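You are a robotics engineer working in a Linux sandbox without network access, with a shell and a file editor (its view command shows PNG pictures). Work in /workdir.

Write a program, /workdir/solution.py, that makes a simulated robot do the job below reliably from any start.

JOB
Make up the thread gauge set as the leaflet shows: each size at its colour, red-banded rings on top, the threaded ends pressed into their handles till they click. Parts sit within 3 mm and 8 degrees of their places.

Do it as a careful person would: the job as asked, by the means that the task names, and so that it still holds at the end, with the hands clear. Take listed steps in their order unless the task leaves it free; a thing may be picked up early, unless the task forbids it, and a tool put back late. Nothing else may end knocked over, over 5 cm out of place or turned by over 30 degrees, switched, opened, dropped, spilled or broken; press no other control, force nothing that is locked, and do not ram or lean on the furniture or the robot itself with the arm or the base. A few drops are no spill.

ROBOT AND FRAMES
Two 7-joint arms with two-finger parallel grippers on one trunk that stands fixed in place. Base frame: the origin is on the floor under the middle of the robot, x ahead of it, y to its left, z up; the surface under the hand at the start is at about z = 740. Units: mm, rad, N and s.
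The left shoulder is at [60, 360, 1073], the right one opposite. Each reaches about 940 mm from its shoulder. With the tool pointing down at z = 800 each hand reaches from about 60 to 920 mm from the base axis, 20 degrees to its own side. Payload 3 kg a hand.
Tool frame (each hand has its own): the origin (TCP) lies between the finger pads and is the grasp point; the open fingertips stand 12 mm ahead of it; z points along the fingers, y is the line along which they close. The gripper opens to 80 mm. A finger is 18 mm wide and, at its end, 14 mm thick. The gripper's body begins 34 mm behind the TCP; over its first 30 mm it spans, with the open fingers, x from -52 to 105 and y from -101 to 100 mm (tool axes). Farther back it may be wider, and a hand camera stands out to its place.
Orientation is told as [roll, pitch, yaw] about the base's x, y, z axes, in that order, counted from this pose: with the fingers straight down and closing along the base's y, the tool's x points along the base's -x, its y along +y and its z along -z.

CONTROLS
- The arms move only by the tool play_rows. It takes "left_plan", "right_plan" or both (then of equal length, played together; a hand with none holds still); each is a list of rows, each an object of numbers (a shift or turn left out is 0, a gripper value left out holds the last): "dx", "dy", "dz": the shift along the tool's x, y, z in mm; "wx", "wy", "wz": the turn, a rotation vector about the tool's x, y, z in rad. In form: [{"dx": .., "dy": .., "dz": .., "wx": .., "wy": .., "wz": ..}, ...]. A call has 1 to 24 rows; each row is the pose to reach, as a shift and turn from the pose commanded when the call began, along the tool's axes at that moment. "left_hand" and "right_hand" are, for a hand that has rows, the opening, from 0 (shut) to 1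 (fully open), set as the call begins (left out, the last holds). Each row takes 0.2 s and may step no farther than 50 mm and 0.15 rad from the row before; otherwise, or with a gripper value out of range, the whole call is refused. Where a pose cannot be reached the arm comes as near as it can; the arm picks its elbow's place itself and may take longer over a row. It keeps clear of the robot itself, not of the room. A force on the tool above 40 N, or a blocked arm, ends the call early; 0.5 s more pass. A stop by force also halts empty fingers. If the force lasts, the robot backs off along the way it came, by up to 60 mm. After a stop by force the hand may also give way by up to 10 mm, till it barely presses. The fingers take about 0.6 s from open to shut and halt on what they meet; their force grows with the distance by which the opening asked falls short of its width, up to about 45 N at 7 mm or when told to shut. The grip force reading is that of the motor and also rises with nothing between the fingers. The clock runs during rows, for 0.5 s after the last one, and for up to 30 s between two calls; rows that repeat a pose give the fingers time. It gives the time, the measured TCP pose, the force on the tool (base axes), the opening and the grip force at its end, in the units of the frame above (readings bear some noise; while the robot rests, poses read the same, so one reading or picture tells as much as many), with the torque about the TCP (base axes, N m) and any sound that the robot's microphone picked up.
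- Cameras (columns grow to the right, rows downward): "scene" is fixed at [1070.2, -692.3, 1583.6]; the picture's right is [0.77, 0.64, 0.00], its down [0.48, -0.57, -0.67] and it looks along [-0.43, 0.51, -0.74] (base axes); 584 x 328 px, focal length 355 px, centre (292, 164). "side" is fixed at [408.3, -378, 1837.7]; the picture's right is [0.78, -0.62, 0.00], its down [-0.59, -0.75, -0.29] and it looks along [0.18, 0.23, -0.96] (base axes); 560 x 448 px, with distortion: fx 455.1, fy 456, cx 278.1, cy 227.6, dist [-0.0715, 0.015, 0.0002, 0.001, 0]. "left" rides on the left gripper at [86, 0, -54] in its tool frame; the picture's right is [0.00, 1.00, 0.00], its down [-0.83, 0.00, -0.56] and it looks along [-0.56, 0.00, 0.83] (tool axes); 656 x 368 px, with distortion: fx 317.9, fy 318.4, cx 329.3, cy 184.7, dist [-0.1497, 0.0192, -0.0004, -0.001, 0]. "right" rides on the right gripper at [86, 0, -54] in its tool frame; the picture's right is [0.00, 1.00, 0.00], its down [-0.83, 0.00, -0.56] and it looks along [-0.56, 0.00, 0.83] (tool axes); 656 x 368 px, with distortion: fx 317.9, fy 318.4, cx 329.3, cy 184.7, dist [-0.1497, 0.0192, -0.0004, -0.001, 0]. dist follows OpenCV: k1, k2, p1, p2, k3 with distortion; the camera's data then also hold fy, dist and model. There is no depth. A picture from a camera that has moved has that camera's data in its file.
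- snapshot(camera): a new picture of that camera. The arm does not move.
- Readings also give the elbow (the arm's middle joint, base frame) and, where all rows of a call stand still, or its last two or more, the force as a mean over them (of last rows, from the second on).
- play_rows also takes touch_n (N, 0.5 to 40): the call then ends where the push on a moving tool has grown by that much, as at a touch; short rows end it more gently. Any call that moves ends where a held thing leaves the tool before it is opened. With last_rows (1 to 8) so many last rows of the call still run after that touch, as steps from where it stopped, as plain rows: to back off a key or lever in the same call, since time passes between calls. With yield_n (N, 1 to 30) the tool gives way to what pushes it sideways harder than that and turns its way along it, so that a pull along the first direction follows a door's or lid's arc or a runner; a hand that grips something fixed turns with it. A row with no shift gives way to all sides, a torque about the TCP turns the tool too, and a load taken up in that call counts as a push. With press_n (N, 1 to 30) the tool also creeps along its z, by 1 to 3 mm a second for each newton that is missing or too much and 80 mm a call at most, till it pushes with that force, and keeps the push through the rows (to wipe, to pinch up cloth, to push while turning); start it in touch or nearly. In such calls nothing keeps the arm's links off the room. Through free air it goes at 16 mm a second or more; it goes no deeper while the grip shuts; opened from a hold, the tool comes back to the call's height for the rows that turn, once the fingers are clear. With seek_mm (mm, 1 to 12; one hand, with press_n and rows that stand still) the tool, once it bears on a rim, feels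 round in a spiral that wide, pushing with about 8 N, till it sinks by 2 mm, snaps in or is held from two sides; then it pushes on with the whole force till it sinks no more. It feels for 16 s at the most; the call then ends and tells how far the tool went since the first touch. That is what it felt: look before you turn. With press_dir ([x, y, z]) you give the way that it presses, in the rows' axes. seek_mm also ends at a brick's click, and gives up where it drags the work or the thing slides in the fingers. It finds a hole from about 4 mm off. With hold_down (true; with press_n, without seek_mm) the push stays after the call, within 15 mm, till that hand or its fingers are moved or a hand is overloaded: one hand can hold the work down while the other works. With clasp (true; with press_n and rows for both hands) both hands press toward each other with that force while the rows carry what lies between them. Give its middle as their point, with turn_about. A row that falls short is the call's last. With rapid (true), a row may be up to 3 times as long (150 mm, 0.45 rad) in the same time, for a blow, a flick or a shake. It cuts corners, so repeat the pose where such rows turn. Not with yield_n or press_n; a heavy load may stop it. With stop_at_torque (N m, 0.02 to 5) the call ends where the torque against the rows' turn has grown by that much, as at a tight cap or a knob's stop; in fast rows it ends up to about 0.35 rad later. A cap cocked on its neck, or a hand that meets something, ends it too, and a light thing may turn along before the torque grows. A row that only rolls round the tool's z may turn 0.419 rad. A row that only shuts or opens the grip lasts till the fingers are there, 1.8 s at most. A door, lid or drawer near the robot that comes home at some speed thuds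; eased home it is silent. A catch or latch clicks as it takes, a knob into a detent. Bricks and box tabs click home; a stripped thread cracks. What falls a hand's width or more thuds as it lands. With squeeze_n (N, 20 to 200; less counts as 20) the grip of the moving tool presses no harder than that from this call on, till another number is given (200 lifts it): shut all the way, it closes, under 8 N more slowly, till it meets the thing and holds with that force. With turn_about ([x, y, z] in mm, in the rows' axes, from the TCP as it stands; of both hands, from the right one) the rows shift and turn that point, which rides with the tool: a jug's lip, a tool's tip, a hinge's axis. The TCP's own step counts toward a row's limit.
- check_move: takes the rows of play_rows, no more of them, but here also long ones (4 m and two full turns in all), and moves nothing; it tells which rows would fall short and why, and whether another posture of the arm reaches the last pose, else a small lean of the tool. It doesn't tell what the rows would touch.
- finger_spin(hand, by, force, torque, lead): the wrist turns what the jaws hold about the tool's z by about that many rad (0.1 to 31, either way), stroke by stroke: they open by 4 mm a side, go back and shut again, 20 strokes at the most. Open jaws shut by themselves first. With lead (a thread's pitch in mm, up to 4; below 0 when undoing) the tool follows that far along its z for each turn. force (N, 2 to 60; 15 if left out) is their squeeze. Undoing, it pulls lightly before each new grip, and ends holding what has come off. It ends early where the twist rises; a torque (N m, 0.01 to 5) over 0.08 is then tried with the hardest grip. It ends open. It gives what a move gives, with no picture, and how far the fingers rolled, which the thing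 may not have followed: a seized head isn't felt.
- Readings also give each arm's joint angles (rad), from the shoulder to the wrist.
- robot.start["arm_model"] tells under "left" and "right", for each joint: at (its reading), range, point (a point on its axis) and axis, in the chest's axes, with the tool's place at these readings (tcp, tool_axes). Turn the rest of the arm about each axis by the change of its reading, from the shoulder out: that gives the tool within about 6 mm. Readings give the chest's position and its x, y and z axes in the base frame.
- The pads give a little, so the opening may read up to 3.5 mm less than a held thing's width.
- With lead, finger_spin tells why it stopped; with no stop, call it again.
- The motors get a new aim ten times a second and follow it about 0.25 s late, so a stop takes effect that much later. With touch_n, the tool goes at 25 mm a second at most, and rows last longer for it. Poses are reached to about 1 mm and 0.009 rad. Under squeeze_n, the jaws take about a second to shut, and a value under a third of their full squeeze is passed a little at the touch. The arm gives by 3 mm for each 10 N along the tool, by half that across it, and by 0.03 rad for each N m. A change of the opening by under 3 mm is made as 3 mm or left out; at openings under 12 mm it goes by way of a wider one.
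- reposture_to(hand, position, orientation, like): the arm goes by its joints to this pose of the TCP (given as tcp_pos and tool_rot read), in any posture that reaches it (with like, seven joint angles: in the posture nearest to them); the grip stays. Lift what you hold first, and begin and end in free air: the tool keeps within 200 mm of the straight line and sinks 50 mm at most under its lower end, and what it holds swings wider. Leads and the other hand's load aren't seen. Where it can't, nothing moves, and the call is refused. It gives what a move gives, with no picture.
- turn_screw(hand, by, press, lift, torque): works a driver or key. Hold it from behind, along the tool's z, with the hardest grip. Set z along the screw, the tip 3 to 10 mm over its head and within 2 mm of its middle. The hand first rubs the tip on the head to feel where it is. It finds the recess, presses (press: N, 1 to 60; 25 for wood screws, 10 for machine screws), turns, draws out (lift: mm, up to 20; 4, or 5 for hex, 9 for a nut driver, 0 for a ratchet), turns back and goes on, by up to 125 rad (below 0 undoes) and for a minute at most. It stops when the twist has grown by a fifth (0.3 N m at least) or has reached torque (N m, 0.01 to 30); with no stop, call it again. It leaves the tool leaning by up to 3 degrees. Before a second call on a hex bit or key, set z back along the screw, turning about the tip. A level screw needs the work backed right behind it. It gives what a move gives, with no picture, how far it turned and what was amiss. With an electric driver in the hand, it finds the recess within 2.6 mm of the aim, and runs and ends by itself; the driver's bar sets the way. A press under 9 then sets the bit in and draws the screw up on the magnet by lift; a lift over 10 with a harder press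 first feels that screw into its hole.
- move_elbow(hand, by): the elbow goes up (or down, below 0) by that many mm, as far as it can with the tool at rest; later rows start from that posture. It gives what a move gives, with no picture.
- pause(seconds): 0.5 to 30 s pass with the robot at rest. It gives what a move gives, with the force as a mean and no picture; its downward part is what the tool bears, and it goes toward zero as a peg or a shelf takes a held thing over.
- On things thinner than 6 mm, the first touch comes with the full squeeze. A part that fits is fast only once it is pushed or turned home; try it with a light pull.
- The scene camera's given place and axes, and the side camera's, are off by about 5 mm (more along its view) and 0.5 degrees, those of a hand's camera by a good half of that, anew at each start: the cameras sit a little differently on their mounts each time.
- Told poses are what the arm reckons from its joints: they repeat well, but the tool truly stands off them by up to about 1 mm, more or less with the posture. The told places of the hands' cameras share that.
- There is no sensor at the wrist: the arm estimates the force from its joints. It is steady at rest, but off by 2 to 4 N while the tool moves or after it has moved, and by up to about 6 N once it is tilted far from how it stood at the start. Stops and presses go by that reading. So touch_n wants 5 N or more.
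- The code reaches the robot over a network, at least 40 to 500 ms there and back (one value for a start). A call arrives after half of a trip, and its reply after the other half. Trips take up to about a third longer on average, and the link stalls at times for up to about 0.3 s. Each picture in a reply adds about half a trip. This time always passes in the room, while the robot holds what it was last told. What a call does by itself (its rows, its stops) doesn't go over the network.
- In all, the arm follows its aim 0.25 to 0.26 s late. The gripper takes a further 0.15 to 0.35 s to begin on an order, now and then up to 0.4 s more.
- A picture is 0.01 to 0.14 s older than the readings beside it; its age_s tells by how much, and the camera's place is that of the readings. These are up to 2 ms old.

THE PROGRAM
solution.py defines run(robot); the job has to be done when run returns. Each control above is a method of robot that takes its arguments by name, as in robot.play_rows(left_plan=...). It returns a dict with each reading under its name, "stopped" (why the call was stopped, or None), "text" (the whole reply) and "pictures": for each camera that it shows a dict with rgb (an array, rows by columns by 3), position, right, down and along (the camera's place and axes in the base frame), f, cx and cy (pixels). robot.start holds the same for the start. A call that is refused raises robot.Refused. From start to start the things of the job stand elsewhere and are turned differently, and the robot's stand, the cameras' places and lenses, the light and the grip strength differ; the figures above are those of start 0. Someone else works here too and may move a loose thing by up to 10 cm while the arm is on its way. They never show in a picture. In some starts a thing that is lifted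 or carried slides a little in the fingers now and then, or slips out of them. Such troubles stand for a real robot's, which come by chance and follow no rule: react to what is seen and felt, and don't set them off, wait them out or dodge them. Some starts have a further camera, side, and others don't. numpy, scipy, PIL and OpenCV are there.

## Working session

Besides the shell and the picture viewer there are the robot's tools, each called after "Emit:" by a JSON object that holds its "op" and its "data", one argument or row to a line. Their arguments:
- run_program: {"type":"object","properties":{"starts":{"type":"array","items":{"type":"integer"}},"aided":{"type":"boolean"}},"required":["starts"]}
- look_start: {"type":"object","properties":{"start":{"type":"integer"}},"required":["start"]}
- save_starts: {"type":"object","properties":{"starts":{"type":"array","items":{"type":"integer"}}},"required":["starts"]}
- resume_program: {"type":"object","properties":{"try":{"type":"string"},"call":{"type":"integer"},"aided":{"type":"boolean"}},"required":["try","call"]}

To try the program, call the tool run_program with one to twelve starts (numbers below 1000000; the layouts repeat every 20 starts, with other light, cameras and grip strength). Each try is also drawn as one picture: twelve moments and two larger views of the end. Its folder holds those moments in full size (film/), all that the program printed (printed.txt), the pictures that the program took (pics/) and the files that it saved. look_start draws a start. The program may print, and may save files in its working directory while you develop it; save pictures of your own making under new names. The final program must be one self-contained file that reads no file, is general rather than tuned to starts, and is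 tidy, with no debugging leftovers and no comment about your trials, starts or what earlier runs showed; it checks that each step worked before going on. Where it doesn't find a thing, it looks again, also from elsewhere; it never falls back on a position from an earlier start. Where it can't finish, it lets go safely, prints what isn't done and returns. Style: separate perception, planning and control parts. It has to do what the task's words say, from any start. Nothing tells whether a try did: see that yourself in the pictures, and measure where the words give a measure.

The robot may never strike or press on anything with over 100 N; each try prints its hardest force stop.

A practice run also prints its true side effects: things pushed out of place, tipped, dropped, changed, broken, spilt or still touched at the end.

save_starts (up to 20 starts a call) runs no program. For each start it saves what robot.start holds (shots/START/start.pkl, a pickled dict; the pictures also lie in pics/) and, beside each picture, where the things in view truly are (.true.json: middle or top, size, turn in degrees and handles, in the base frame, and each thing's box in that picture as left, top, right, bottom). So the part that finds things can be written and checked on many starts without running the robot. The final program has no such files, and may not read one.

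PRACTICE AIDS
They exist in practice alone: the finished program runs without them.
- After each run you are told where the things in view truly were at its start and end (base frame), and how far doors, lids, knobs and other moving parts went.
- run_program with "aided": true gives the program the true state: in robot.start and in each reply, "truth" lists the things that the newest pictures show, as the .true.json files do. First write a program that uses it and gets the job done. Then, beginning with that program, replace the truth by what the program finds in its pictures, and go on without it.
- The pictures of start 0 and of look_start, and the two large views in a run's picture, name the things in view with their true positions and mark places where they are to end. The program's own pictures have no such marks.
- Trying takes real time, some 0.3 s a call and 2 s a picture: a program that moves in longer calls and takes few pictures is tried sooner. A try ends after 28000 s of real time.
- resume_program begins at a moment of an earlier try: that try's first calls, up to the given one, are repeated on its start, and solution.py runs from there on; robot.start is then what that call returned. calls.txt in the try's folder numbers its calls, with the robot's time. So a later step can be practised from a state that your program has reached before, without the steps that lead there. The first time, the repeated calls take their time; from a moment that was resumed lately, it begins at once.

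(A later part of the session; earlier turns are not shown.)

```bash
            if arm.pose.pos[2] - goal.pos[2] > 1.5:
                self.rig.press(arm, 9)
            if arm.pose.pos[2] - goal.pos[2] > 0.6 * entry:
                self.rig.press(arm, 10, seek_mm=6)
            self.check_hold(arm, width)
            if arm.pose.pos[2] - goal.pos[2] < 0.6 * entry:
                self.release(part, plan, grasp)
                return True
            self.rig.move(arm, arm.pose.shifted(15 * UP), step=8)
        return False

    def press_home(self, arm, end):
        """Presses an end into its handle with the shut fingers. True once it has clicked or sits fully down."""
        top = self.scene.stand.world(end.seat())[2] + end.length / 2
        home = pressing_pose(arm, Terrain(self.scene, end), np.r_[end.pose.world(end.length / 2 * UP)[:2], top])
        if home is None or not self.travel(arm, home.shifted(22 * UP), 0):
            return False
        self.rig.heard = ""
        self.rig.move(arm, home, step=10, touch_n=self.TOUCH)
        for force in (20, 30, 30):
            self.rig.press(arm, force, 8)
            if "snap" in self.rig.heard or "click" in self.rig.heard or arm.pose.pos[2] < home.pos[2] + 1.0:
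                break
        proud = arm.pose.pos[2] - home.pos[2]
        self.rig.move(arm, home.shifted(35 * UP), step=12)
        return -4 < proud < 2
E
cat > src/80_job.py <<'E'
# ======================================================================================
# The job
# ======================================================================================

class Job:
    """Puts the parts in place stage by stage, and does over what didn't work."""

    MOST_SETBACKS = 8
    SWEEPS = (((-140, 190), (-140, 430), (0, 430), (120, 420), (120, 190), (0, 190)),
              ((-200, 180), (-190, 350), (-150, 520), (40, 520), (190, 480), (170, 310), (170, 170), (60, 290), (-60, 290), (-40, 160)))

    def __init__(self, robot):
        self.rig, self.scene = Rig(robot), Scene()
        self.hands = Hands(self.rig, self.scene)
        self.calibrated = False

    def survey(self):
        """Finds the stand and all loose parts, looking again from elsewhere for those that don't show."""
        scene = self.scene
        for x, pitch in ((420, 0.25), (520, 0.15), (340, 0.4)):
            views = self.hands.overview(x, pitch)
            stand = find_stand(views)
            if stand:
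                break
        else:
            return False
        scene.move_stand(stand)
        scene.leaflet = scene.leaflet or find_leaflet(views, stand)
        for spots, pitch in zip(self.SWEEPS, (0.3, 0.5)):
            views += self.hands.sweep(spots, pitch)
            if not self.calibrated:
                self.calibrate(views)
            scene.refit_stand(views[2:])
            scene.survey(views)
            if all(part.pose for part in scene.parts):
                break
        return True

    def calibrate(self, views):
        for arm in self.rig.arms:
            own = [view for view in views if view.arm is arm]
            greys = np.array([view.finger_colour() for view in own])
            arm.balance = np.median(greys[:, 1:2] / greys, 0).astype(np.float32)
            stand, arm.mount = calibrate(self.scene.fixture(), own[1:])
            self.scene.move_stand(stand)
            for view in own:
                view.place(arm.mount)
        self.calibrated = True

    def next_part(self):
        """The part to do next: of the earliest stage, and lying ones first, as they need room at the stand."""
        def can_go_on(part):
            below = {"no-go ring": "go ring", "end": "handle"}.get(part.kind)
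            return part.setbacks < self.MOST_SETBACKS and (below is None or self.scene.part(below, part.index).placed)

        def rank(part):
            stands = part.pose is None or is_upright(part.pose)
            return KINDS.index(part.kind), part.setbacks, stands, part.index * (-1) ** KINDS.index(part.kind)

        return min(filter(can_go_on, self.scene.loose_parts()), key=rank, default=None)

    def nearer_arm(self, point):
        return self.rig.arms[int(self.scene.stand.local(point)[1] < 0)]

    def locate(self, part):
        """A close view that shows the part where the scene then has it."""
        for _ in range(3):
            if part.pose is None:
                self.survey()
            if part.pose is None:
                break
            view = self.hands.look_at(self.nearer_arm(part.pose.pos), part.pose.pos)
            if self.scene.review(part, [view]):
                return view
        raise Setback("it wasn't found")

    def choose(self, part, to_seat=True):
        """The best plan that the robot expects to reach."""
        plans = Mover(self.scene, part).plans(self.rig.arms, to_seat)
        for plan in plans[:25]:
            self.hands.park(self.rig.other(plan.arm))
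            take, put = part.pose * plan.grasp, plan.target * plan.grasp
            if self.rig.reaches(plan.arm, [take.shifted(60 * UP), take, take.shifted(80 * UP), put.shifted(60 * UP), put]):
                return plan
        return plans[0] if plans else None

    def take(self, part, to_seat=True):
        """Finds a part and picks it up; gives the plan and the tool's pose in the part's frame."""
        view = self.locate(part)
        for _ in range(3):
            plan = self.choose(part, to_seat)
            if plan is None:
                raise Setback("there is no room to take it")
            if self.hands.approach(part, plan, [view]):
                return plan, self.hands.pick(part, plan)
        raise Setback("its pose stayed uncertain")

    def put_in_place(self, part):
        for _ in range(3):
            plan, grasp = self.take(part)
            if plan.to_seat:
                break
            self.hands.set_down(part, plan, grasp)
        else:
            raise Setback("no grasp leads to its seat")
        if not self.hands.insert(part, plan, grasp):
            part.failed_grasps.append(plan.grasp)
            self.hands.set_down(part, laying_down(self.scene, part, plan, grasp), grasp)
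            raise Setback("it didn't go in")
        if part.kind == "end" and not self.hands.press_home(plan.arm, part):
            raise Setback("it didn't click")
        if not self.scene.refit_seated(part, [self.hands.look_at(plan.arm, part.pose.pos, 170)]):
            raise Setback("it doesn't sit right")
        part.placed = True

    def run(self):
        if not self.survey():
            print("Not done: the stand wasn't found.")
            return
        while part := self.next_part():
            try:
                self.put_in_place(part)
            except Setback as setback:
                part.setbacks += 1
                print(f"{part.name}: {setback}.")
        for arm in self.rig.arms:
            self.hands.park(arm)
        left = [part.name for part in self.scene.loose_parts()]
        print("Not done: " + ", ".join(left) + "." if left else "The set is made up.")


def run(robot):
    Job(robot).run()
E
python3 - <<'E'
s=open('/workdir/src/28_scene.py').read()
s=s.replace('''        for part in self.parts:
            if part.placed:
                part.pose = pose''','''        for part in self.parts:
            if part.placed:
                part.pose = pose''')
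s=s.replace('''    def refit(self, part, views, guesses=None):
        """Corrects a part's pose. False if the views don't show it there."""
        guesses = guesses or resting_guesses(part, self.stand, part.pose)
        screens = self.screens(views, guesses[0][0].pos, part)
''','''    def refit(self, part, views, guesses=None, screens=()):
        """Corrects a part's pose. False if the views don't show it there."""
        guesses = guesses or resting_guesses(part, self.stand, part.pose)
        screens = [*screens, *self.screens(views, guesses[0][0].pos, part)]
''')
s=s.replace('''    def search(self''','''    def refit_seated(self, part, views, screens=()):
        """Corrects the pose of a part that should be at its seat. True if it sits well there."""
        if not part.placed:
            self.refit_stand(views, screens)
        seat = self.stand.world(part.seat())
        guess = Pose(np.r_[part.pose.pos[:2] if part.placed else seat[:2], seat[2]], levelled(part.pose))
        if not self.refit(part, views, [(guess, stiffness((1.2, 1.2, 1.5), (0.03, 0.03, 0.2)))], screens):
            return False
        return np.linalg.norm(part.pose.pos - seat) < 2.8 and tilt_of(part.pose) < np.radians(7)

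    def take_for_other_size(self, end, width):
        """Swaps an end with the loose one that has the width felt on it. False if there is none."""
        other = min((part for part in self.parts if part.kind == "end"), key=lambda part: abs(part.width - 1 - width))
        if end.kind != "end" or other is end or other.placed or abs(other.width - 1 - width) > 2.2:
            return False
        end.pose, other.pose = other.pose, end.pose
        return True

    def search(self''')
s=s.replace('''class Scene:''','''def respun(part, rot, like):
    """The same attitude of a part, spun about its axis as near to another orientation as its symmetry allows."""
    spin = np.arctan2(rot[:, 1] @ like[:, 0], rot[:, 0] @ like[:, 0])
    return rot @ turn_z(spin - wrap(spin, np.pi / 3) if part.kind == "handle" else spin)


def held_as(part, grasp, view):
    """The tool's pose in the frame of the part that it holds, as its camera sees that."""
    guess = view.tool * grasp.inverse()
    if part.kind == "end":
        return grasp
    held = stiffness((2, 0.4, 2), (0.01, 0.04, 0.01), view.tool.rot)
    pose = align(part.body(guess), [view], held, (10, 7, 4, 2.5, 1.5))
    return pose.inverse() * view.tool if agreement(part.body(pose), [view]) > 0.3 else grasp


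class Scene:''')
open('/workdir/src/28_scene.py','w').write(s)
s=open('/workdir/src/14_models.py').read()
s=s.replace('''    def seat(self):''','''    def entry(self):
        """How far it goes down from first meeting its peg or hole until the hand leaves it."""
        if self.is_ring:
            return STAND_Z + peg_height(self.index) - (self.seat()[2] - self.length / 2)
        return HOLE_DEPTH if self.kind == "handle" else SOCKET_DEPTH - UNPRESSED

    def seat(self):''')
open('/workdir/src/14_models.py','w').write(s)
s=open('/workdir/src/46_planner.py').read()
s=s.replace('''    def rests(self):
        """Poses in which the part may be set down, on the most open spots."""
        upright = is_upright(self.part.pose)
        azimuths = np.radians(np.arange(0, 360, 30))
        rots = turn_z(azimuths) if upright else lying_rot(azimuths)
        height = (self.part.length if upright else self.part.width) / 2
        return stacked([Pose(spot + height * UP, rot) for spot in open_spots(self.others, self.scene.stand) for rot in rots])

''','')
s=s.replace("rests = self.rests()","rests = resting_places(self.part, is_upright(self.part.pose), self.others, self.scene.stand)")
a=s.index('    def put_costs'); b=s.index('    def seatings')
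body=s[a:b]; s=s[:a]+s[b:]
body='\n'.join(l[4:] if l.startswith('    ') else l for l in body.split('\n')).replace('(self, arm','(arm')
s=s.replace('class Mover:',body+'\nclass Mover:').replace('self.put_costs','put_costs')
s=s.replace('''def viewpoints''','''def resting_places(part, upright, terrain, stand):
    """Poses in which a part may be set down, on the most open spots."""
    azimuths = np.radians(np.arange(0, 360, 30))
    rots = turn_z(azimuths) if upright else lying_rot(azimuths)
    height = (part.length if upright else part.width) / 2
    return stacked([Pose(spot + height * UP, rot) for spot in open_spots(terrain, stand) for rot in rots])


def laying_down(scene, part, plan, grasp):
    """The plan, changed so that the held part is set down on a free spot, lying if it was taken so."""
    terrain = Terrain(scene, part)
    rests = resting_places(part, plan.upright, terrain, scene.stand)
    grasps = Grasps(stacked([plan.grasp]), np.array([plan.width]), np.zeros(1))
    away = np.linalg.norm(rests.pos - plan.arm.pose.pos, axis=1) / 200
    best = np.argmin(np.minimum(put_costs(plan.arm, grasps, rests, terrain)[0], 99) + away)
    return replace(plan, target=rests[best], to_seat=False)


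def pressing_pose(arm, terrain, point):
    """A pose in which the shut fingers stand on a point, or None."""
    rots = oriented(np.zeros((12, 3)), np.radians(np.arange(0, 360, 30)))
    tools = Pose(np.tile(point + fingertip_drop(0.0) * UP, (12, 1)), rots)
    costs = reach_cost(arm, terrain, tools) + terrain.finger_cost(tools, 0.0) + 0.2 * np.linalg.norm(rotvec_of(rots @ TOOL_DOWN), axis=1)
    return tools[costs.argmin()] if np.isfinite(costs.min()) else None


def viewpoints''')
s=s.replace('''    target: Pose
    to_seat: bool''','''    upright: bool
    target: Pose
    to_seat: bool''').replace("                         targets[j], to_seat","                         is_upright(self.part.pose), targets[j], to_seat")
open('/workdir/src/46_planner.py','w').write(s)
s=open('/workdir/src/00_head.py').read()
s=s.replace("import copy\nfrom dataclasses import dataclass, field","from dataclasses import dataclass, replace")
open('/workdir/src/00_head.py','w').write(s)
s=open('/workdir/src/70_hands.py').read()
s=s.replace("max(arm.gap, gap or 0)","max(arm.gap, gap or 0)")
open('/workdir/src/70_hands.py','w').write(s)
E
cat > dev/t_log.py <<'E'
# ---- development logging (not part of the final program)
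import pickle,time,traceback,os,io
cv2.setNumThreads(1)
np.set_printoptions(precision=1,suppress=True,linewidth=200)
_NUM={'twelve':12,'sixteen':16,'twenty':20,'twenty-four':24,'yellow':12,'green':16,'blue':20,'purple':24}
def _name(n):
    if n.split()[0] not in _NUM: return n
    return 'M%d '%_NUM[n.split()[0]]+('handle' if 'handle' in n else 'end' if n.endswith('end') else 'no-go ring' if 'no-go' in n else 'go ring')
class _Spy:
    def __init__(s,robot):
        s.r=robot; s.start=robot.start; s.Refused=robot.Refused; s.T={}; s.n=0; s.t0=time.time(); s.f=open('log.txt','w',buffering=1); s.pic=0; s.clock=0; s.see(robot.start)
    def see(s,o):
        for t in o.get('truth') or []: s.T[_name(t['name'])]=t
        s.clock=o.get('clock',s.clock)
    def __getattr__(s,k):
        def call(**kw):
            o=getattr(s.r,k)(**kw); s.see(o); s.n+=1; s.last=o
            if k=='check_move' and 'fall short' in o['text']: s.log('   check:',o['text'][:260].replace('\n',' '))
            if k not in('snapshot','check_move'):
                side='left' if 'left_plan' in kw or kw.get('hand')=='left' else 'right'
                opts={a:b for a,b in kw.items() if a in('touch_n','press_n','seek_mm','by')}
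                if opts or o['stopped'] or o.get('heard') or 'short' in o['text']:
                    extra=[l for l in o['text'].split('\n') if 'short' in l or 'seek' in l or 'since' in l]
                    s.log('   ',k[:4],side[0],opts,np.array(o[side+'_tcp_pos']),'F',np.array(o[side+'_force']),'g',o[side+'_finger_gap'],(o['stopped'] or '')[:110],o.get('heard') or '',' '.join(extra)[:200])
            return o
        return call
    def log(s,*a): print('%d %.0f'%(s.n,time.time()-s.t0),*a,file=s.f)
    def err(s,part,pose):
        t=s.T.get(part.name)
        if pose is None: return 'None'
        if t is None: return '%s t%.0f'%(pose.pos,np.degrees(tilt_of(pose)))
        return 'err %s t%.0f/%d'%(pose.pos-t['centre'],np.degrees(tilt_of(pose)),t['tilt'])
def _wrap(cls,name,after=None,before=None):
    f=getattr(cls,name) if cls else globals()[name]
    def g(*a,**k):
        if before: before(*a,**k)
        r=f(*a,**k)
        if after: after(r,*a,**k)
        return r
    if cls: setattr(cls,name,g)
    else: globals()[name]=g
def run(robot):
    S=_Spy(robot); J=Job(S); os.makedirs('v',exist_ok=True); sc=J.scene
    def dump(view,rig,arm):
        p=dict(S.last['pictures'][arm.side]); p['rgb']=cv2.imencode('.png',p['rgb'])[1]; view.n=S.n
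        pickle.dump(dict(pic=p,side=arm.side,pose=arm.pose.__dict__,gap=arm.gap,mount=arm.mount.__dict__,balance=arm.balance,truth=dict(S.T),joints=arm.joints,
            stand=sc.stand and sc.stand.__dict__,parts={q.name:(q.pose and q.pose.__dict__,q.placed) for q in sc.parts}),open('v/%04d.pkl'%S.n,'wb'))
    _wrap(Rig,'look',dump)
    _wrap(Scene,'survey',lambda r,*a:S.log('SURVEY',sc.stand.pos,[(p.name,round(p.score,2),S.err(p,p.pose)) for p in sc.loose_parts() if p.pose is None or p.score<LEAST_SCORE[p.kind]+.08 or p.name in S.T and np.linalg.norm(p.pose.pos-S.T[p.name]['centre'])>3]))
    _wrap(Job,'put_in_place',before=lambda j,p:S.log('==',p.name,'clock',S.clock))
    _wrap(Scene,'review',lambda r,s,p,v:S.log('  review',r,'%.2f'%p.score,S.err(p,p.pose)))
    def plan(r,j,p,*a):
        if r: t=r.target*r.grasp; S.log('  plan',r.arm.side,'seat' if r.to_seat else 'ASIDE','c%.1f b%.0f o%.1f w%.1f h%.0f az%.0f'%(r.cost,np.degrees(np.arctan2(r.grasp.rot[2,0],-r.grasp.rot[2,2])),(r.opening-r.width)/2,r.width,r.grasp.pos[2],np.degrees(np.arctan2(t.rot[1,0],t.rot[0,0]))))
    _wrap(Job,'choose',plan)
    _wrap(Hands,'approach',lambda r,h,p,*a:S.log('  approach',r,'%.2f'%p.score,S.err(p,p.pose)))
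    _wrap(Hands,'pick',lambda r,h,p,pl:S.log('  picked gap',pl.arm.gap,'q',pl.arm.joints))
    def sighted(r,h,p,pl,g):
        a=pl.arm; d=r[0].inverse().pos-g.inverse().pos
        S.log('  sight_in shift',d,'rot',np.degrees(rotvec_of(r[0].rot.T@g.rot)),S.err(p,a.pose*r[0].inverse()),'goal',(r[1]*r[0]).pos,'stand',sc.stand.pos,'q',a.joints)
        pickle.dump(dict(part=p.name,grasp=g.__dict__,new=r[0].__dict__,target=r[1].__dict__),open('v/%04d.in'%S.n,'wb'))
    _wrap(Hands,'sight_in',sighted)
    _wrap(Scene,'refit_seated',lambda r,s,p,*a:S.log('  seated',p.name,r,'%.2f'%p.score,p.pose.pos-sc.stand.world(p.seat()),S.err(p,p.pose),'yaw',S.T.get(p.name,{}).get('yaw')))
    _wrap(Hands,'press_home',lambda r,h,a,p:S.log('  pressed',r,repr(J.rig.heard)))
    init=Setback.__init__
    def said(e,m): init(e,m); S.log('  SETBACK',m)
    Setback.__init__=said
    try: J.run()
    except Exception: S.log(traceback.format_exc()); raise
    S.log('END',S.clock)
E
./build.sh dev/t_log.py; python3 -m pyflakes solution.py 2>/dev/null | head; python3 -c "import ast;ast.parse(open('solution.py').read())"; grep -n "def move_stand" -A8 src/28_scene.py; grep -n "arm.balance\|self.arm.balance" src/*.py
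```

```text
56:    def move_stand(self, pose):
57-        """Takes over a new pose of the stand, which the parts that are in place follow."""
58-        for part in self.parts:
59-            if part.placed:
60-                part.pose = pose * (self.stand.inverse() * part.pose)
61-        self.stand = pose
62-
63-    def refit_stand(self, views, screens=()):
64-        """Corrects the stand's pose by the marks that the views show. False if they don't bear it out."""
src/20_view.py:48:        return found * self.arm.balance
src/20_view.py:58:            rgb = self.rgb * self.arm.balance
src/20_view.py:66:            rgb = self.rgb * self.arm.balance
src/60_arm.py:112:        if arm.balance is None:
src/60_arm.py:114:            arm.balance = (grey[1] / grey).astype(np.float32)
src/80_job.py:43:            arm.balance = np.median(greys[:, 1:2] / greys, 0).astype(np.float32)
```

```bash
cd /workdir && wc -l src/*.py dev/t_log.py && cat build.sh
```

```text
   15 src/00_head.py
  103 src/10_geometry.py
   83 src/12_solids.py
  133 src/14_models.py
   20 src/19_colour.py
   81 src/20_view.py
  132 src/24_fit.py
   60 src/25_gleam.py
  242 src/26_search.py
  135 src/28_scene.py
   72 src/40_chain.py
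   76 src/42_terrain.py
   99 src/44_grasps.py
  192 src/46_planner.py
  115 src/60_arm.py
  199 src/70_hands.py
  133 src/80_job.py
   69 dev/t_log.py
 1959 total
#!/bin/bash
cd /workdir; python3 - "$@" <<'P'
import glob,sys
s='\n\n'.join(open(f).read().strip('\n')+'\n' for f in sorted(glob.glob('src/*.py')))
open('dev/sol.py','w').write(s)
if len(sys.argv)>1:
    extra='' if sys.argv[1]=='final' else '\n\n'+open(sys.argv[1]).read()
    open('solution.py','w').write(s+extra)
P
```

```bash
cd /workdir && cat src/00_head.py src/10_geometry.py src/12_solids.py src/14_models.py
```

```text
"""Makes up the thread gauge set in the leaflet's order: go rings, no-go rings, handles, ends.

Perception fits models of the stand and the parts to the hand cameras' pictures.
Planning picks views, grasps and placings that the arm reaches and that keep clear of the rest.
Control moves the arms, feels for contact, and checks each step before the next one.
Units are mm, rad and N, in the base frame unless a name says otherwise.
"""

from dataclasses import dataclass, replace

import cv2
import numpy as np
from scipy import ndimage
from scipy.optimize import linear_sum_assignment
from scipy.spatial.transform import Rotation
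# ======================================================================================
# Geometry
# ======================================================================================

UP = np.array([0.0, 0.0, 1.0])
TOOL_DOWN = np.diag([-1.0, 1.0, -1.0])


def unit(v):
    v = np.asarray(v, float)
    return v / (np.linalg.norm(v, axis=-1, keepdims=True) + 1e-12)


def turn(rotvec):
    """Rotation matrices of rotation vectors."""
    rotvec = np.asarray(rotvec, float)
    return Rotation.from_rotvec(rotvec.reshape(-1, 3)).as_matrix().reshape(rotvec.shape + (3,))


def rotvec_of(rot):
    return Rotation.from_matrix(rot.reshape(-1, 3, 3)).as_rotvec().reshape(rot.shape[:-1])


def turn_z(angle):
    return turn(np.asarray(angle, float)[..., None] * UP)


def heading(angle):
    """Level unit vectors at these azimuths."""
    angle = np.asarray(angle, float)
    return np.stack([np.cos(angle), np.sin(angle), np.zeros_like(angle)], -1)


def wrap(angle, period=2 * np.pi):
    return (angle + period / 2) % period - period / 2


def swing(a, b):
    """Rotation vectors of the shortest turns from the directions a to b."""
    axis = np.cross(a, b)
    angle = np.arctan2(np.linalg.norm(axis, axis=-1), np.sum(a * b, -1))
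    return unit(axis) * angle[..., None]


def frame(z, x):
    """Rotation matrices with this z axis and an x axis as near to x as can be."""
    z, x = np.broadcast_arrays(unit(z), np.asarray(x, float))
    y = unit(np.cross(z, x))
    return np.stack([np.cross(y, z), y, z], -1)


def apply(rot, v):
    return np.einsum("...ij,...j->...i", rot, v)


def lean_and_yaw(rot):
    """Splits tool orientations into a yaw of the tool pointing down, followed by a lean."""
    lean = swing(-UP, rot[..., 2])
    flat = turn(-lean) @ rot @ TOOL_DOWN
    return lean, np.arctan2(flat[..., 1, 0], flat[..., 0, 0])


def oriented(lean, yaw):
    return turn(lean) @ turn_z(yaw) @ TOOL_DOWN


@dataclass(eq=False)
class Pose:
    """A position and an orientation, or arrays of them."""

    pos: np.ndarray
    rot: np.ndarray

    def world(self, points):
        return np.asarray(points, float) @ self.rot.T + self.pos

    def local(self, points):
        return (np.asarray(points, float) - self.pos) @ self.rot

    def shifted(self, shift):
        return Pose(self.pos + shift, self.rot)

    def __mul__(self, other):
        return Pose(self.pos + apply(self.rot, other.pos), self.rot @ other.rot)

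    def __getitem__(self, index):
        return Pose(self.pos[index], self.rot[index])

    def inverse(self):
        return Pose(-self.pos @ self.rot, self.rot.T)


def stacked(poses):
    return Pose(np.array([pose.pos for pose in poses]), np.array([pose.rot for pose in poses]))


def combinations(*choices):
    """Arrays that together run through all combinations of the choices."""
    return [grid.ravel() for grid in np.meshgrid(*choices, indexing="ij")]


def tilt_of(pose):
    return np.arccos(np.clip(pose.rot[..., 2, 2], -1, 1))
class Prism:
    """A convex piece of one colour, upright in its body's frame."""

    def __init__(self, corners, low, high, colour):
        self.corners, self.low, self.high, self.colour = np.array(corners, float), low, high, colour
        self.sides = np.roll(self.corners, -1, 0) - self.corners
        outward = unit(self.sides[:, ::-1] * [1, -1])
        self.normals = np.r_[np.c_[outward, np.zeros(len(outward))], [UP, -UP]]
        self.offsets = np.r_[(outward * self.corners).sum(1), high, -low]

    def depth(self, eye, rays):
        """How far along each ray the piece is met (inf where it is missed)."""
        rate = rays @ self.normals.T + 1e-12
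        cross = (self.offsets - eye @ self.normals.T) / rate
        enter = np.where(rate < 0, cross, 0).max(1)
        return np.where(enter < np.where(rate > 0, cross, np.inf).min(1), enter, np.inf)

    def clearance(self, points):
        """About how far the points lie outside the piece."""
        return (points @ self.normals.T - self.offsets).max(-1)

    def vertices(self):
        return np.array([(x, y, z) for x, y in self.corners for z in (self.low, self.high)])

    def rim(self, spacing):
        """Points round the cross-section, and the way along it at each."""
        counts = np.ceil(np.linalg.norm(self.sides, axis=1) / spacing).astype(int)
        side = np.repeat(np.arange(len(counts)), counts)
        share = np.concatenate([(np.arange(count) + 0.5) / count for count in counts])
        return self.corners[side] + share[:, None] * self.sides[side], unit(self.sides[side])

    def skin(self, spacing):
        """Points all over the piece's faces."""
        rim = np.r_[self.corners, self.rim(spacing)[0]]
        heights = np.linspace(self.low, self.high, int(np.ceil((self.high - self.low) / spacing)) + 1)
        flat = np.transpose(combinations(*map(np.arange, self.corners.min(0) + spacing / 2, self.corners.max(0), [spacing] * 2)))
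        flat = flat[(flat @ self.normals[:-2, :2].T < self.offsets[:-2]).all(1)]
        layers = [(rim, z) for z in heights] + [(flat, self.low), (flat, self.high)]
        return np.concatenate([np.c_[points, np.full(len(points), z)] for points, z in layers])

    def edges(self, eye, spacing):
        """Points on the rims and on the flanks' outline as seen from eye, and their tangents."""
        flat, along = self.rim(spacing)
        levels = (self.low, self.high) if self.high - self.low > 0.5 else (self.high,)
        points = [np.c_[flat, np.full(len(flat), z)] for z in levels]
        tangents = [np.c_[along, np.zeros(len(flat))]] * len(levels)
        facing = self.normals[:-2] @ eye > self.offsets[:-2]
        count = int((self.high - self.low) / spacing + 0.5)
        heights = self.low + (self.high - self.low) * (np.arange(count) + 0.5) / max(count, 1)
        for corner in self.corners[facing != np.roll(facing, 1)]:
            points.append(np.c_[np.tile(corner, (count, 1)), heights])
            tangents.append(np.tile(UP, (count, 1)))
        return np.concatenate(points), np.concatenate(tangents)


def column(width, low, high, colour, sides=None, at=(0, 0)):
    """A regular prism, this wide across its flats; round unless its sides are counted."""
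    sides = sides or 4 * max(4, round(width / 5))
    corners = heading((np.arange(sides) + 0.5) * 2 * np.pi / sides)[:, :2]
    return Prism(corners * width / 2 / np.cos(np.pi / sides) + at, low, high, colour)


def slab(xs, ys, low, high, colour):
    (x0, x1), (y0, y1) = sorted(xs), sorted(ys)
    return Prism([(x0, y0), (x1, y0), (x1, y1), (x0, y1)], low, high, colour)


@dataclass
class Body:
    pieces: list
    pose: Pose

    def cast(self, eye, rays):
        """The depth and the colour of what each ray meets first."""
        eye, rays = self.pose.local(eye), rays @ self.pose.rot
        depths = np.array([piece.depth(eye, rays) for piece in self.pieces])
        depth = depths.min(0)
        colours = np.array([piece.colour for piece in self.pieces])[depths.argmin(0)]
        return depth, np.where(np.isfinite(depth), colours, ANY)

    def clearance(self, points):
        points = self.pose.local(points)
        return np.min([piece.clearance(points) for piece in self.pieces], 0)
# ======================================================================================
# What the things look like
# ======================================================================================

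YELLOW, GREEN, BLUE, PURPLE, RED, DARK, ORANGE, STEEL, DULL, ANY = range(10)
SIZES = (12, 16, 20, 24)
KINDS = ("go ring", "no-go ring", "handle", "end")

TABLE_Z, MAT_Z, BLOCK_Z, STAND_Z = 740.0, 752.0, 769.0, 778.0
MAT_HALF, STAND_HALF = np.array([130.0, 400.0]), np.array([66.5, 146.0])
COLUMN_Y = (113.2, 50.0, -21.1, -99.2)
PATCH_X, PEG_X, HOLE_X = -57.8, -18.0, 42.0
HOLE_DEPTH, SHANK_LENGTH, SOCKET_DEPTH, UNPRESSED, BLOCK_FLOOR_Z = 15.0, 14.0, 15.0, 4.5, 753.5
LEAFLET_WIDTH, LEAFLET_LENGTH, LEAFLET_LEAN = 420.0, 305.0, np.radians(28)
HANDLE_BLOCKS = ((95, 275), (95, 205), (95, -275), (95, -205))
END_BLOCKS = ((45, 365), (-40, 365), (45, -365), (-40, -365))


def peg_height(index):
    return 22.0 + 3 * index


def face(width, z, colour, layer, **options):
    """A mark on a top face; later layers cover earlier ones."""
    return column(width, z, z + 0.02 * layer, colour, **options)


def stand_pieces():
    pieces = [slab((-66.5, 66.5), (-146, 146), MAT_Z, STAND_Z, DULL)]
    for i, (size, y) in enumerate(zip(SIZES, COLUMN_Y)):
        pieces += [slab((PATCH_X - 6, PATCH_X + 6), (y - 18, y + 18), STAND_Z, STAND_Z + 0.02, i),
                   face(size + 1.2, STAND_Z, DARK, 1, at=(HOLE_X, y)),
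                   column(0.8 * size, STAND_Z, STAND_Z + peg_height(i), DULL, at=(PEG_X, y))]
    return pieces


def mat_pieces():
    pieces = [slab(MAT_HALF[0] * np.array([-1, 1]), MAT_HALF[1] * np.array([-1, 1]), TABLE_Z, MAT_Z, DULL)]
    for size, handle_at, end_at in zip(SIZES, HANDLE_BLOCKS, END_BLOCKS):
        for at, hole, width in ((handle_at, size + 0.8, size + 16.6), (end_at, 0.56 * size + 0.9, 0.56 * size + 18.9)):
            pieces += [column(width, MAT_Z, BLOCK_Z, DULL, 4, at), face(hole, BLOCK_Z, DARK, 1, at=at)]
    for x in (-1, 1):
        for y in (-1, 1):
            pieces += [slab((67 * x, 73 * x), (127 * y, 153 * y), MAT_Z, MAT_Z + 10, DULL),
                       slab((48 * x, 73 * x), (147 * y, 153 * y), MAT_Z, MAT_Z + 10, DULL)]
    return pieces


def leaflet_body(foot):
    """The leaflet's panel, leaning back from the middle of its front edge."""
    panel = slab((0, 4), (-LEAFLET_WIDTH / 2 - 3, LEAFLET_WIDTH / 2 + 3), 0, LEAFLET_LENGTH, DULL)
    return Body([panel], foot * Pose(np.array([0, 0, 4.0]), turn([0, LEAFLET_LEAN, 0])))


class Part:
    """One of the sixteen parts. Its frame has the origin in its middle and z upward as it is to sit."""

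    def __init__(self, kind, index):
        self.kind, self.index, self.size = kind, index, SIZES[index]
        self.name = f"M{self.size} {kind}"
        self.pose, self.score, self.placed = None, 0.0, False
        self.failed_grasps, self.setbacks = [], 0
        if kind == "handle":
            self.width, self.length, self.stem = self.size + 5.0, 75.0, self.size - 1.0
        elif kind == "end":
            self.width, self.length, self.stem = float(self.size), 33 + self.size / 2, 0.56 * self.size
        else:
            self.width = (37.0, 44.0, 52.3, 57.3)[index]
            self.length = 14.0 + 2 * index if kind == "go ring" else 11.0 + index
        self.is_ring = kind.endswith("ring")
        self.pieces = self.shape()

    def shape(self):
        top, size, shank = self.length / 2, self.size, 0.56 * self.size
        if self.kind == "handle":
            return [column(size - 1, -top, 15 - top, STEEL), column(self.width, 15 - top, 19 - top, RED),
                    column(self.width, 19 - top, top, self.index, 6), face(shank + 1, top, DARK, 1)]
        if self.kind == "end":
            return [column(shank, -top, SHANK_LENGTH - top, STEEL), column(0.94 * size, SHANK_LENGTH - top, top - 2, STEEL),
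                    column(0.86 * size, top - 2, top, STEEL), face(0.72 * size, top, self.index, 1)]
        faces = [(self.width, STEEL)] if self.kind == "go ring" else [(self.width, RED), (self.width - 5.2, STEEL)]
        faces += [(0.84 * size + 8.3, self.index), (max(0.84 * size + 1.1, 12.2), DARK)]
        return [column(self.width, -top, top, DULL)] + [face(w, top, c, n + 1) for n, (w, c) in enumerate(faces)]

    def body(self, pose=None):
        return Body(self.pieces, pose or self.pose)

    def distrust(self, tools):
        """A cost for tool poses, in the part's frame, that are like grasps which have failed."""
        costs = np.zeros(len(tools.pos))
        for failed in self.failed_grasps:
            apart = np.linalg.norm(rotvec_of(tools.rot @ failed.rot.T), axis=1) / 0.3 + np.linalg.norm(tools.pos - failed.pos, axis=1) / 12
            costs += 3 * np.exp(-apart ** 2)
        return costs

    def entry(self):
        """How far it goes down from first meeting its peg or hole until the hand leaves it."""
        if self.is_ring:
            return STAND_Z + peg_height(self.index) - (self.seat()[2] - self.length / 2)
        return HOLE_DEPTH if self.kind == "handle" else SOCKET_DEPTH - UNPRESSED

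    def seat(self):
        """Where its middle is to be, in the stand's frame."""
        if self.is_ring:
            x, bottom = PEG_X, STAND_Z + (0 if self.kind == "go ring" else Part("go ring", self.index).length)
        else:
            x, bottom = HOLE_X, STAND_Z - HOLE_DEPTH + (0 if self.kind == "handle" else 75 - SOCKET_DEPTH)
        return np.array([x, COLUMN_Y[self.index], bottom + self.length / 2])


FINGER = [Prism([(0, 11.5), (0, -6), (15.5, -6), (15, 11.5)], -9.3, 9.3, DULL),
          Prism([(3, -6), (12, -36), (29, -36), (27, -22), (15.5, -6)], -10.5, 10.5, DULL)]

PALM = [slab((-22, 22), (-101, 101), -56, -34, DULL), slab((-33, 33), (-101, 101), -100, -56, DULL),
        slab((-52, -20), (-16, 16), -76, -42, DULL), slab((70, 105), (-16, 16), -80, -45, DULL),
        slab((20, 105), (-16, 16), -105, -62, DULL), column(100, -115, -100, DULL),
        column(180, -160, -115, DULL, 12), column(140, -270, -160, DULL, 8)]
CAMERA = Pose(np.array([86.0, 0, -54]), frame([-0.56, 0, 0.83], [0, 1, 0]))


def fingertip_drop(tilt):
    """How far below the TCP the fingers reach when the tool is tilted about their closing line."""
    return 11.5 * np.cos(tilt) + 9.3 * np.abs(np.sin(tilt)) + 0.6


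def finger_frames(tool, gap):
    """For each finger: x outward from its pad, y along the tool's z, z across."""
    return {s: tool * Pose(np.array([0, s * gap / 2, 0]), np.array([[0, 0, s], [s, 0, 0], [0, 1.0, 0]])) for s in (-1, 1)}


def pad_face(side):
    """The black face of a finger's pad that the hand's camera sees."""
    return [slab((0, 9.6), (-5.6, 9.45), 9 * side - 0.01, 9 * side + 0.01, DARK)]
```

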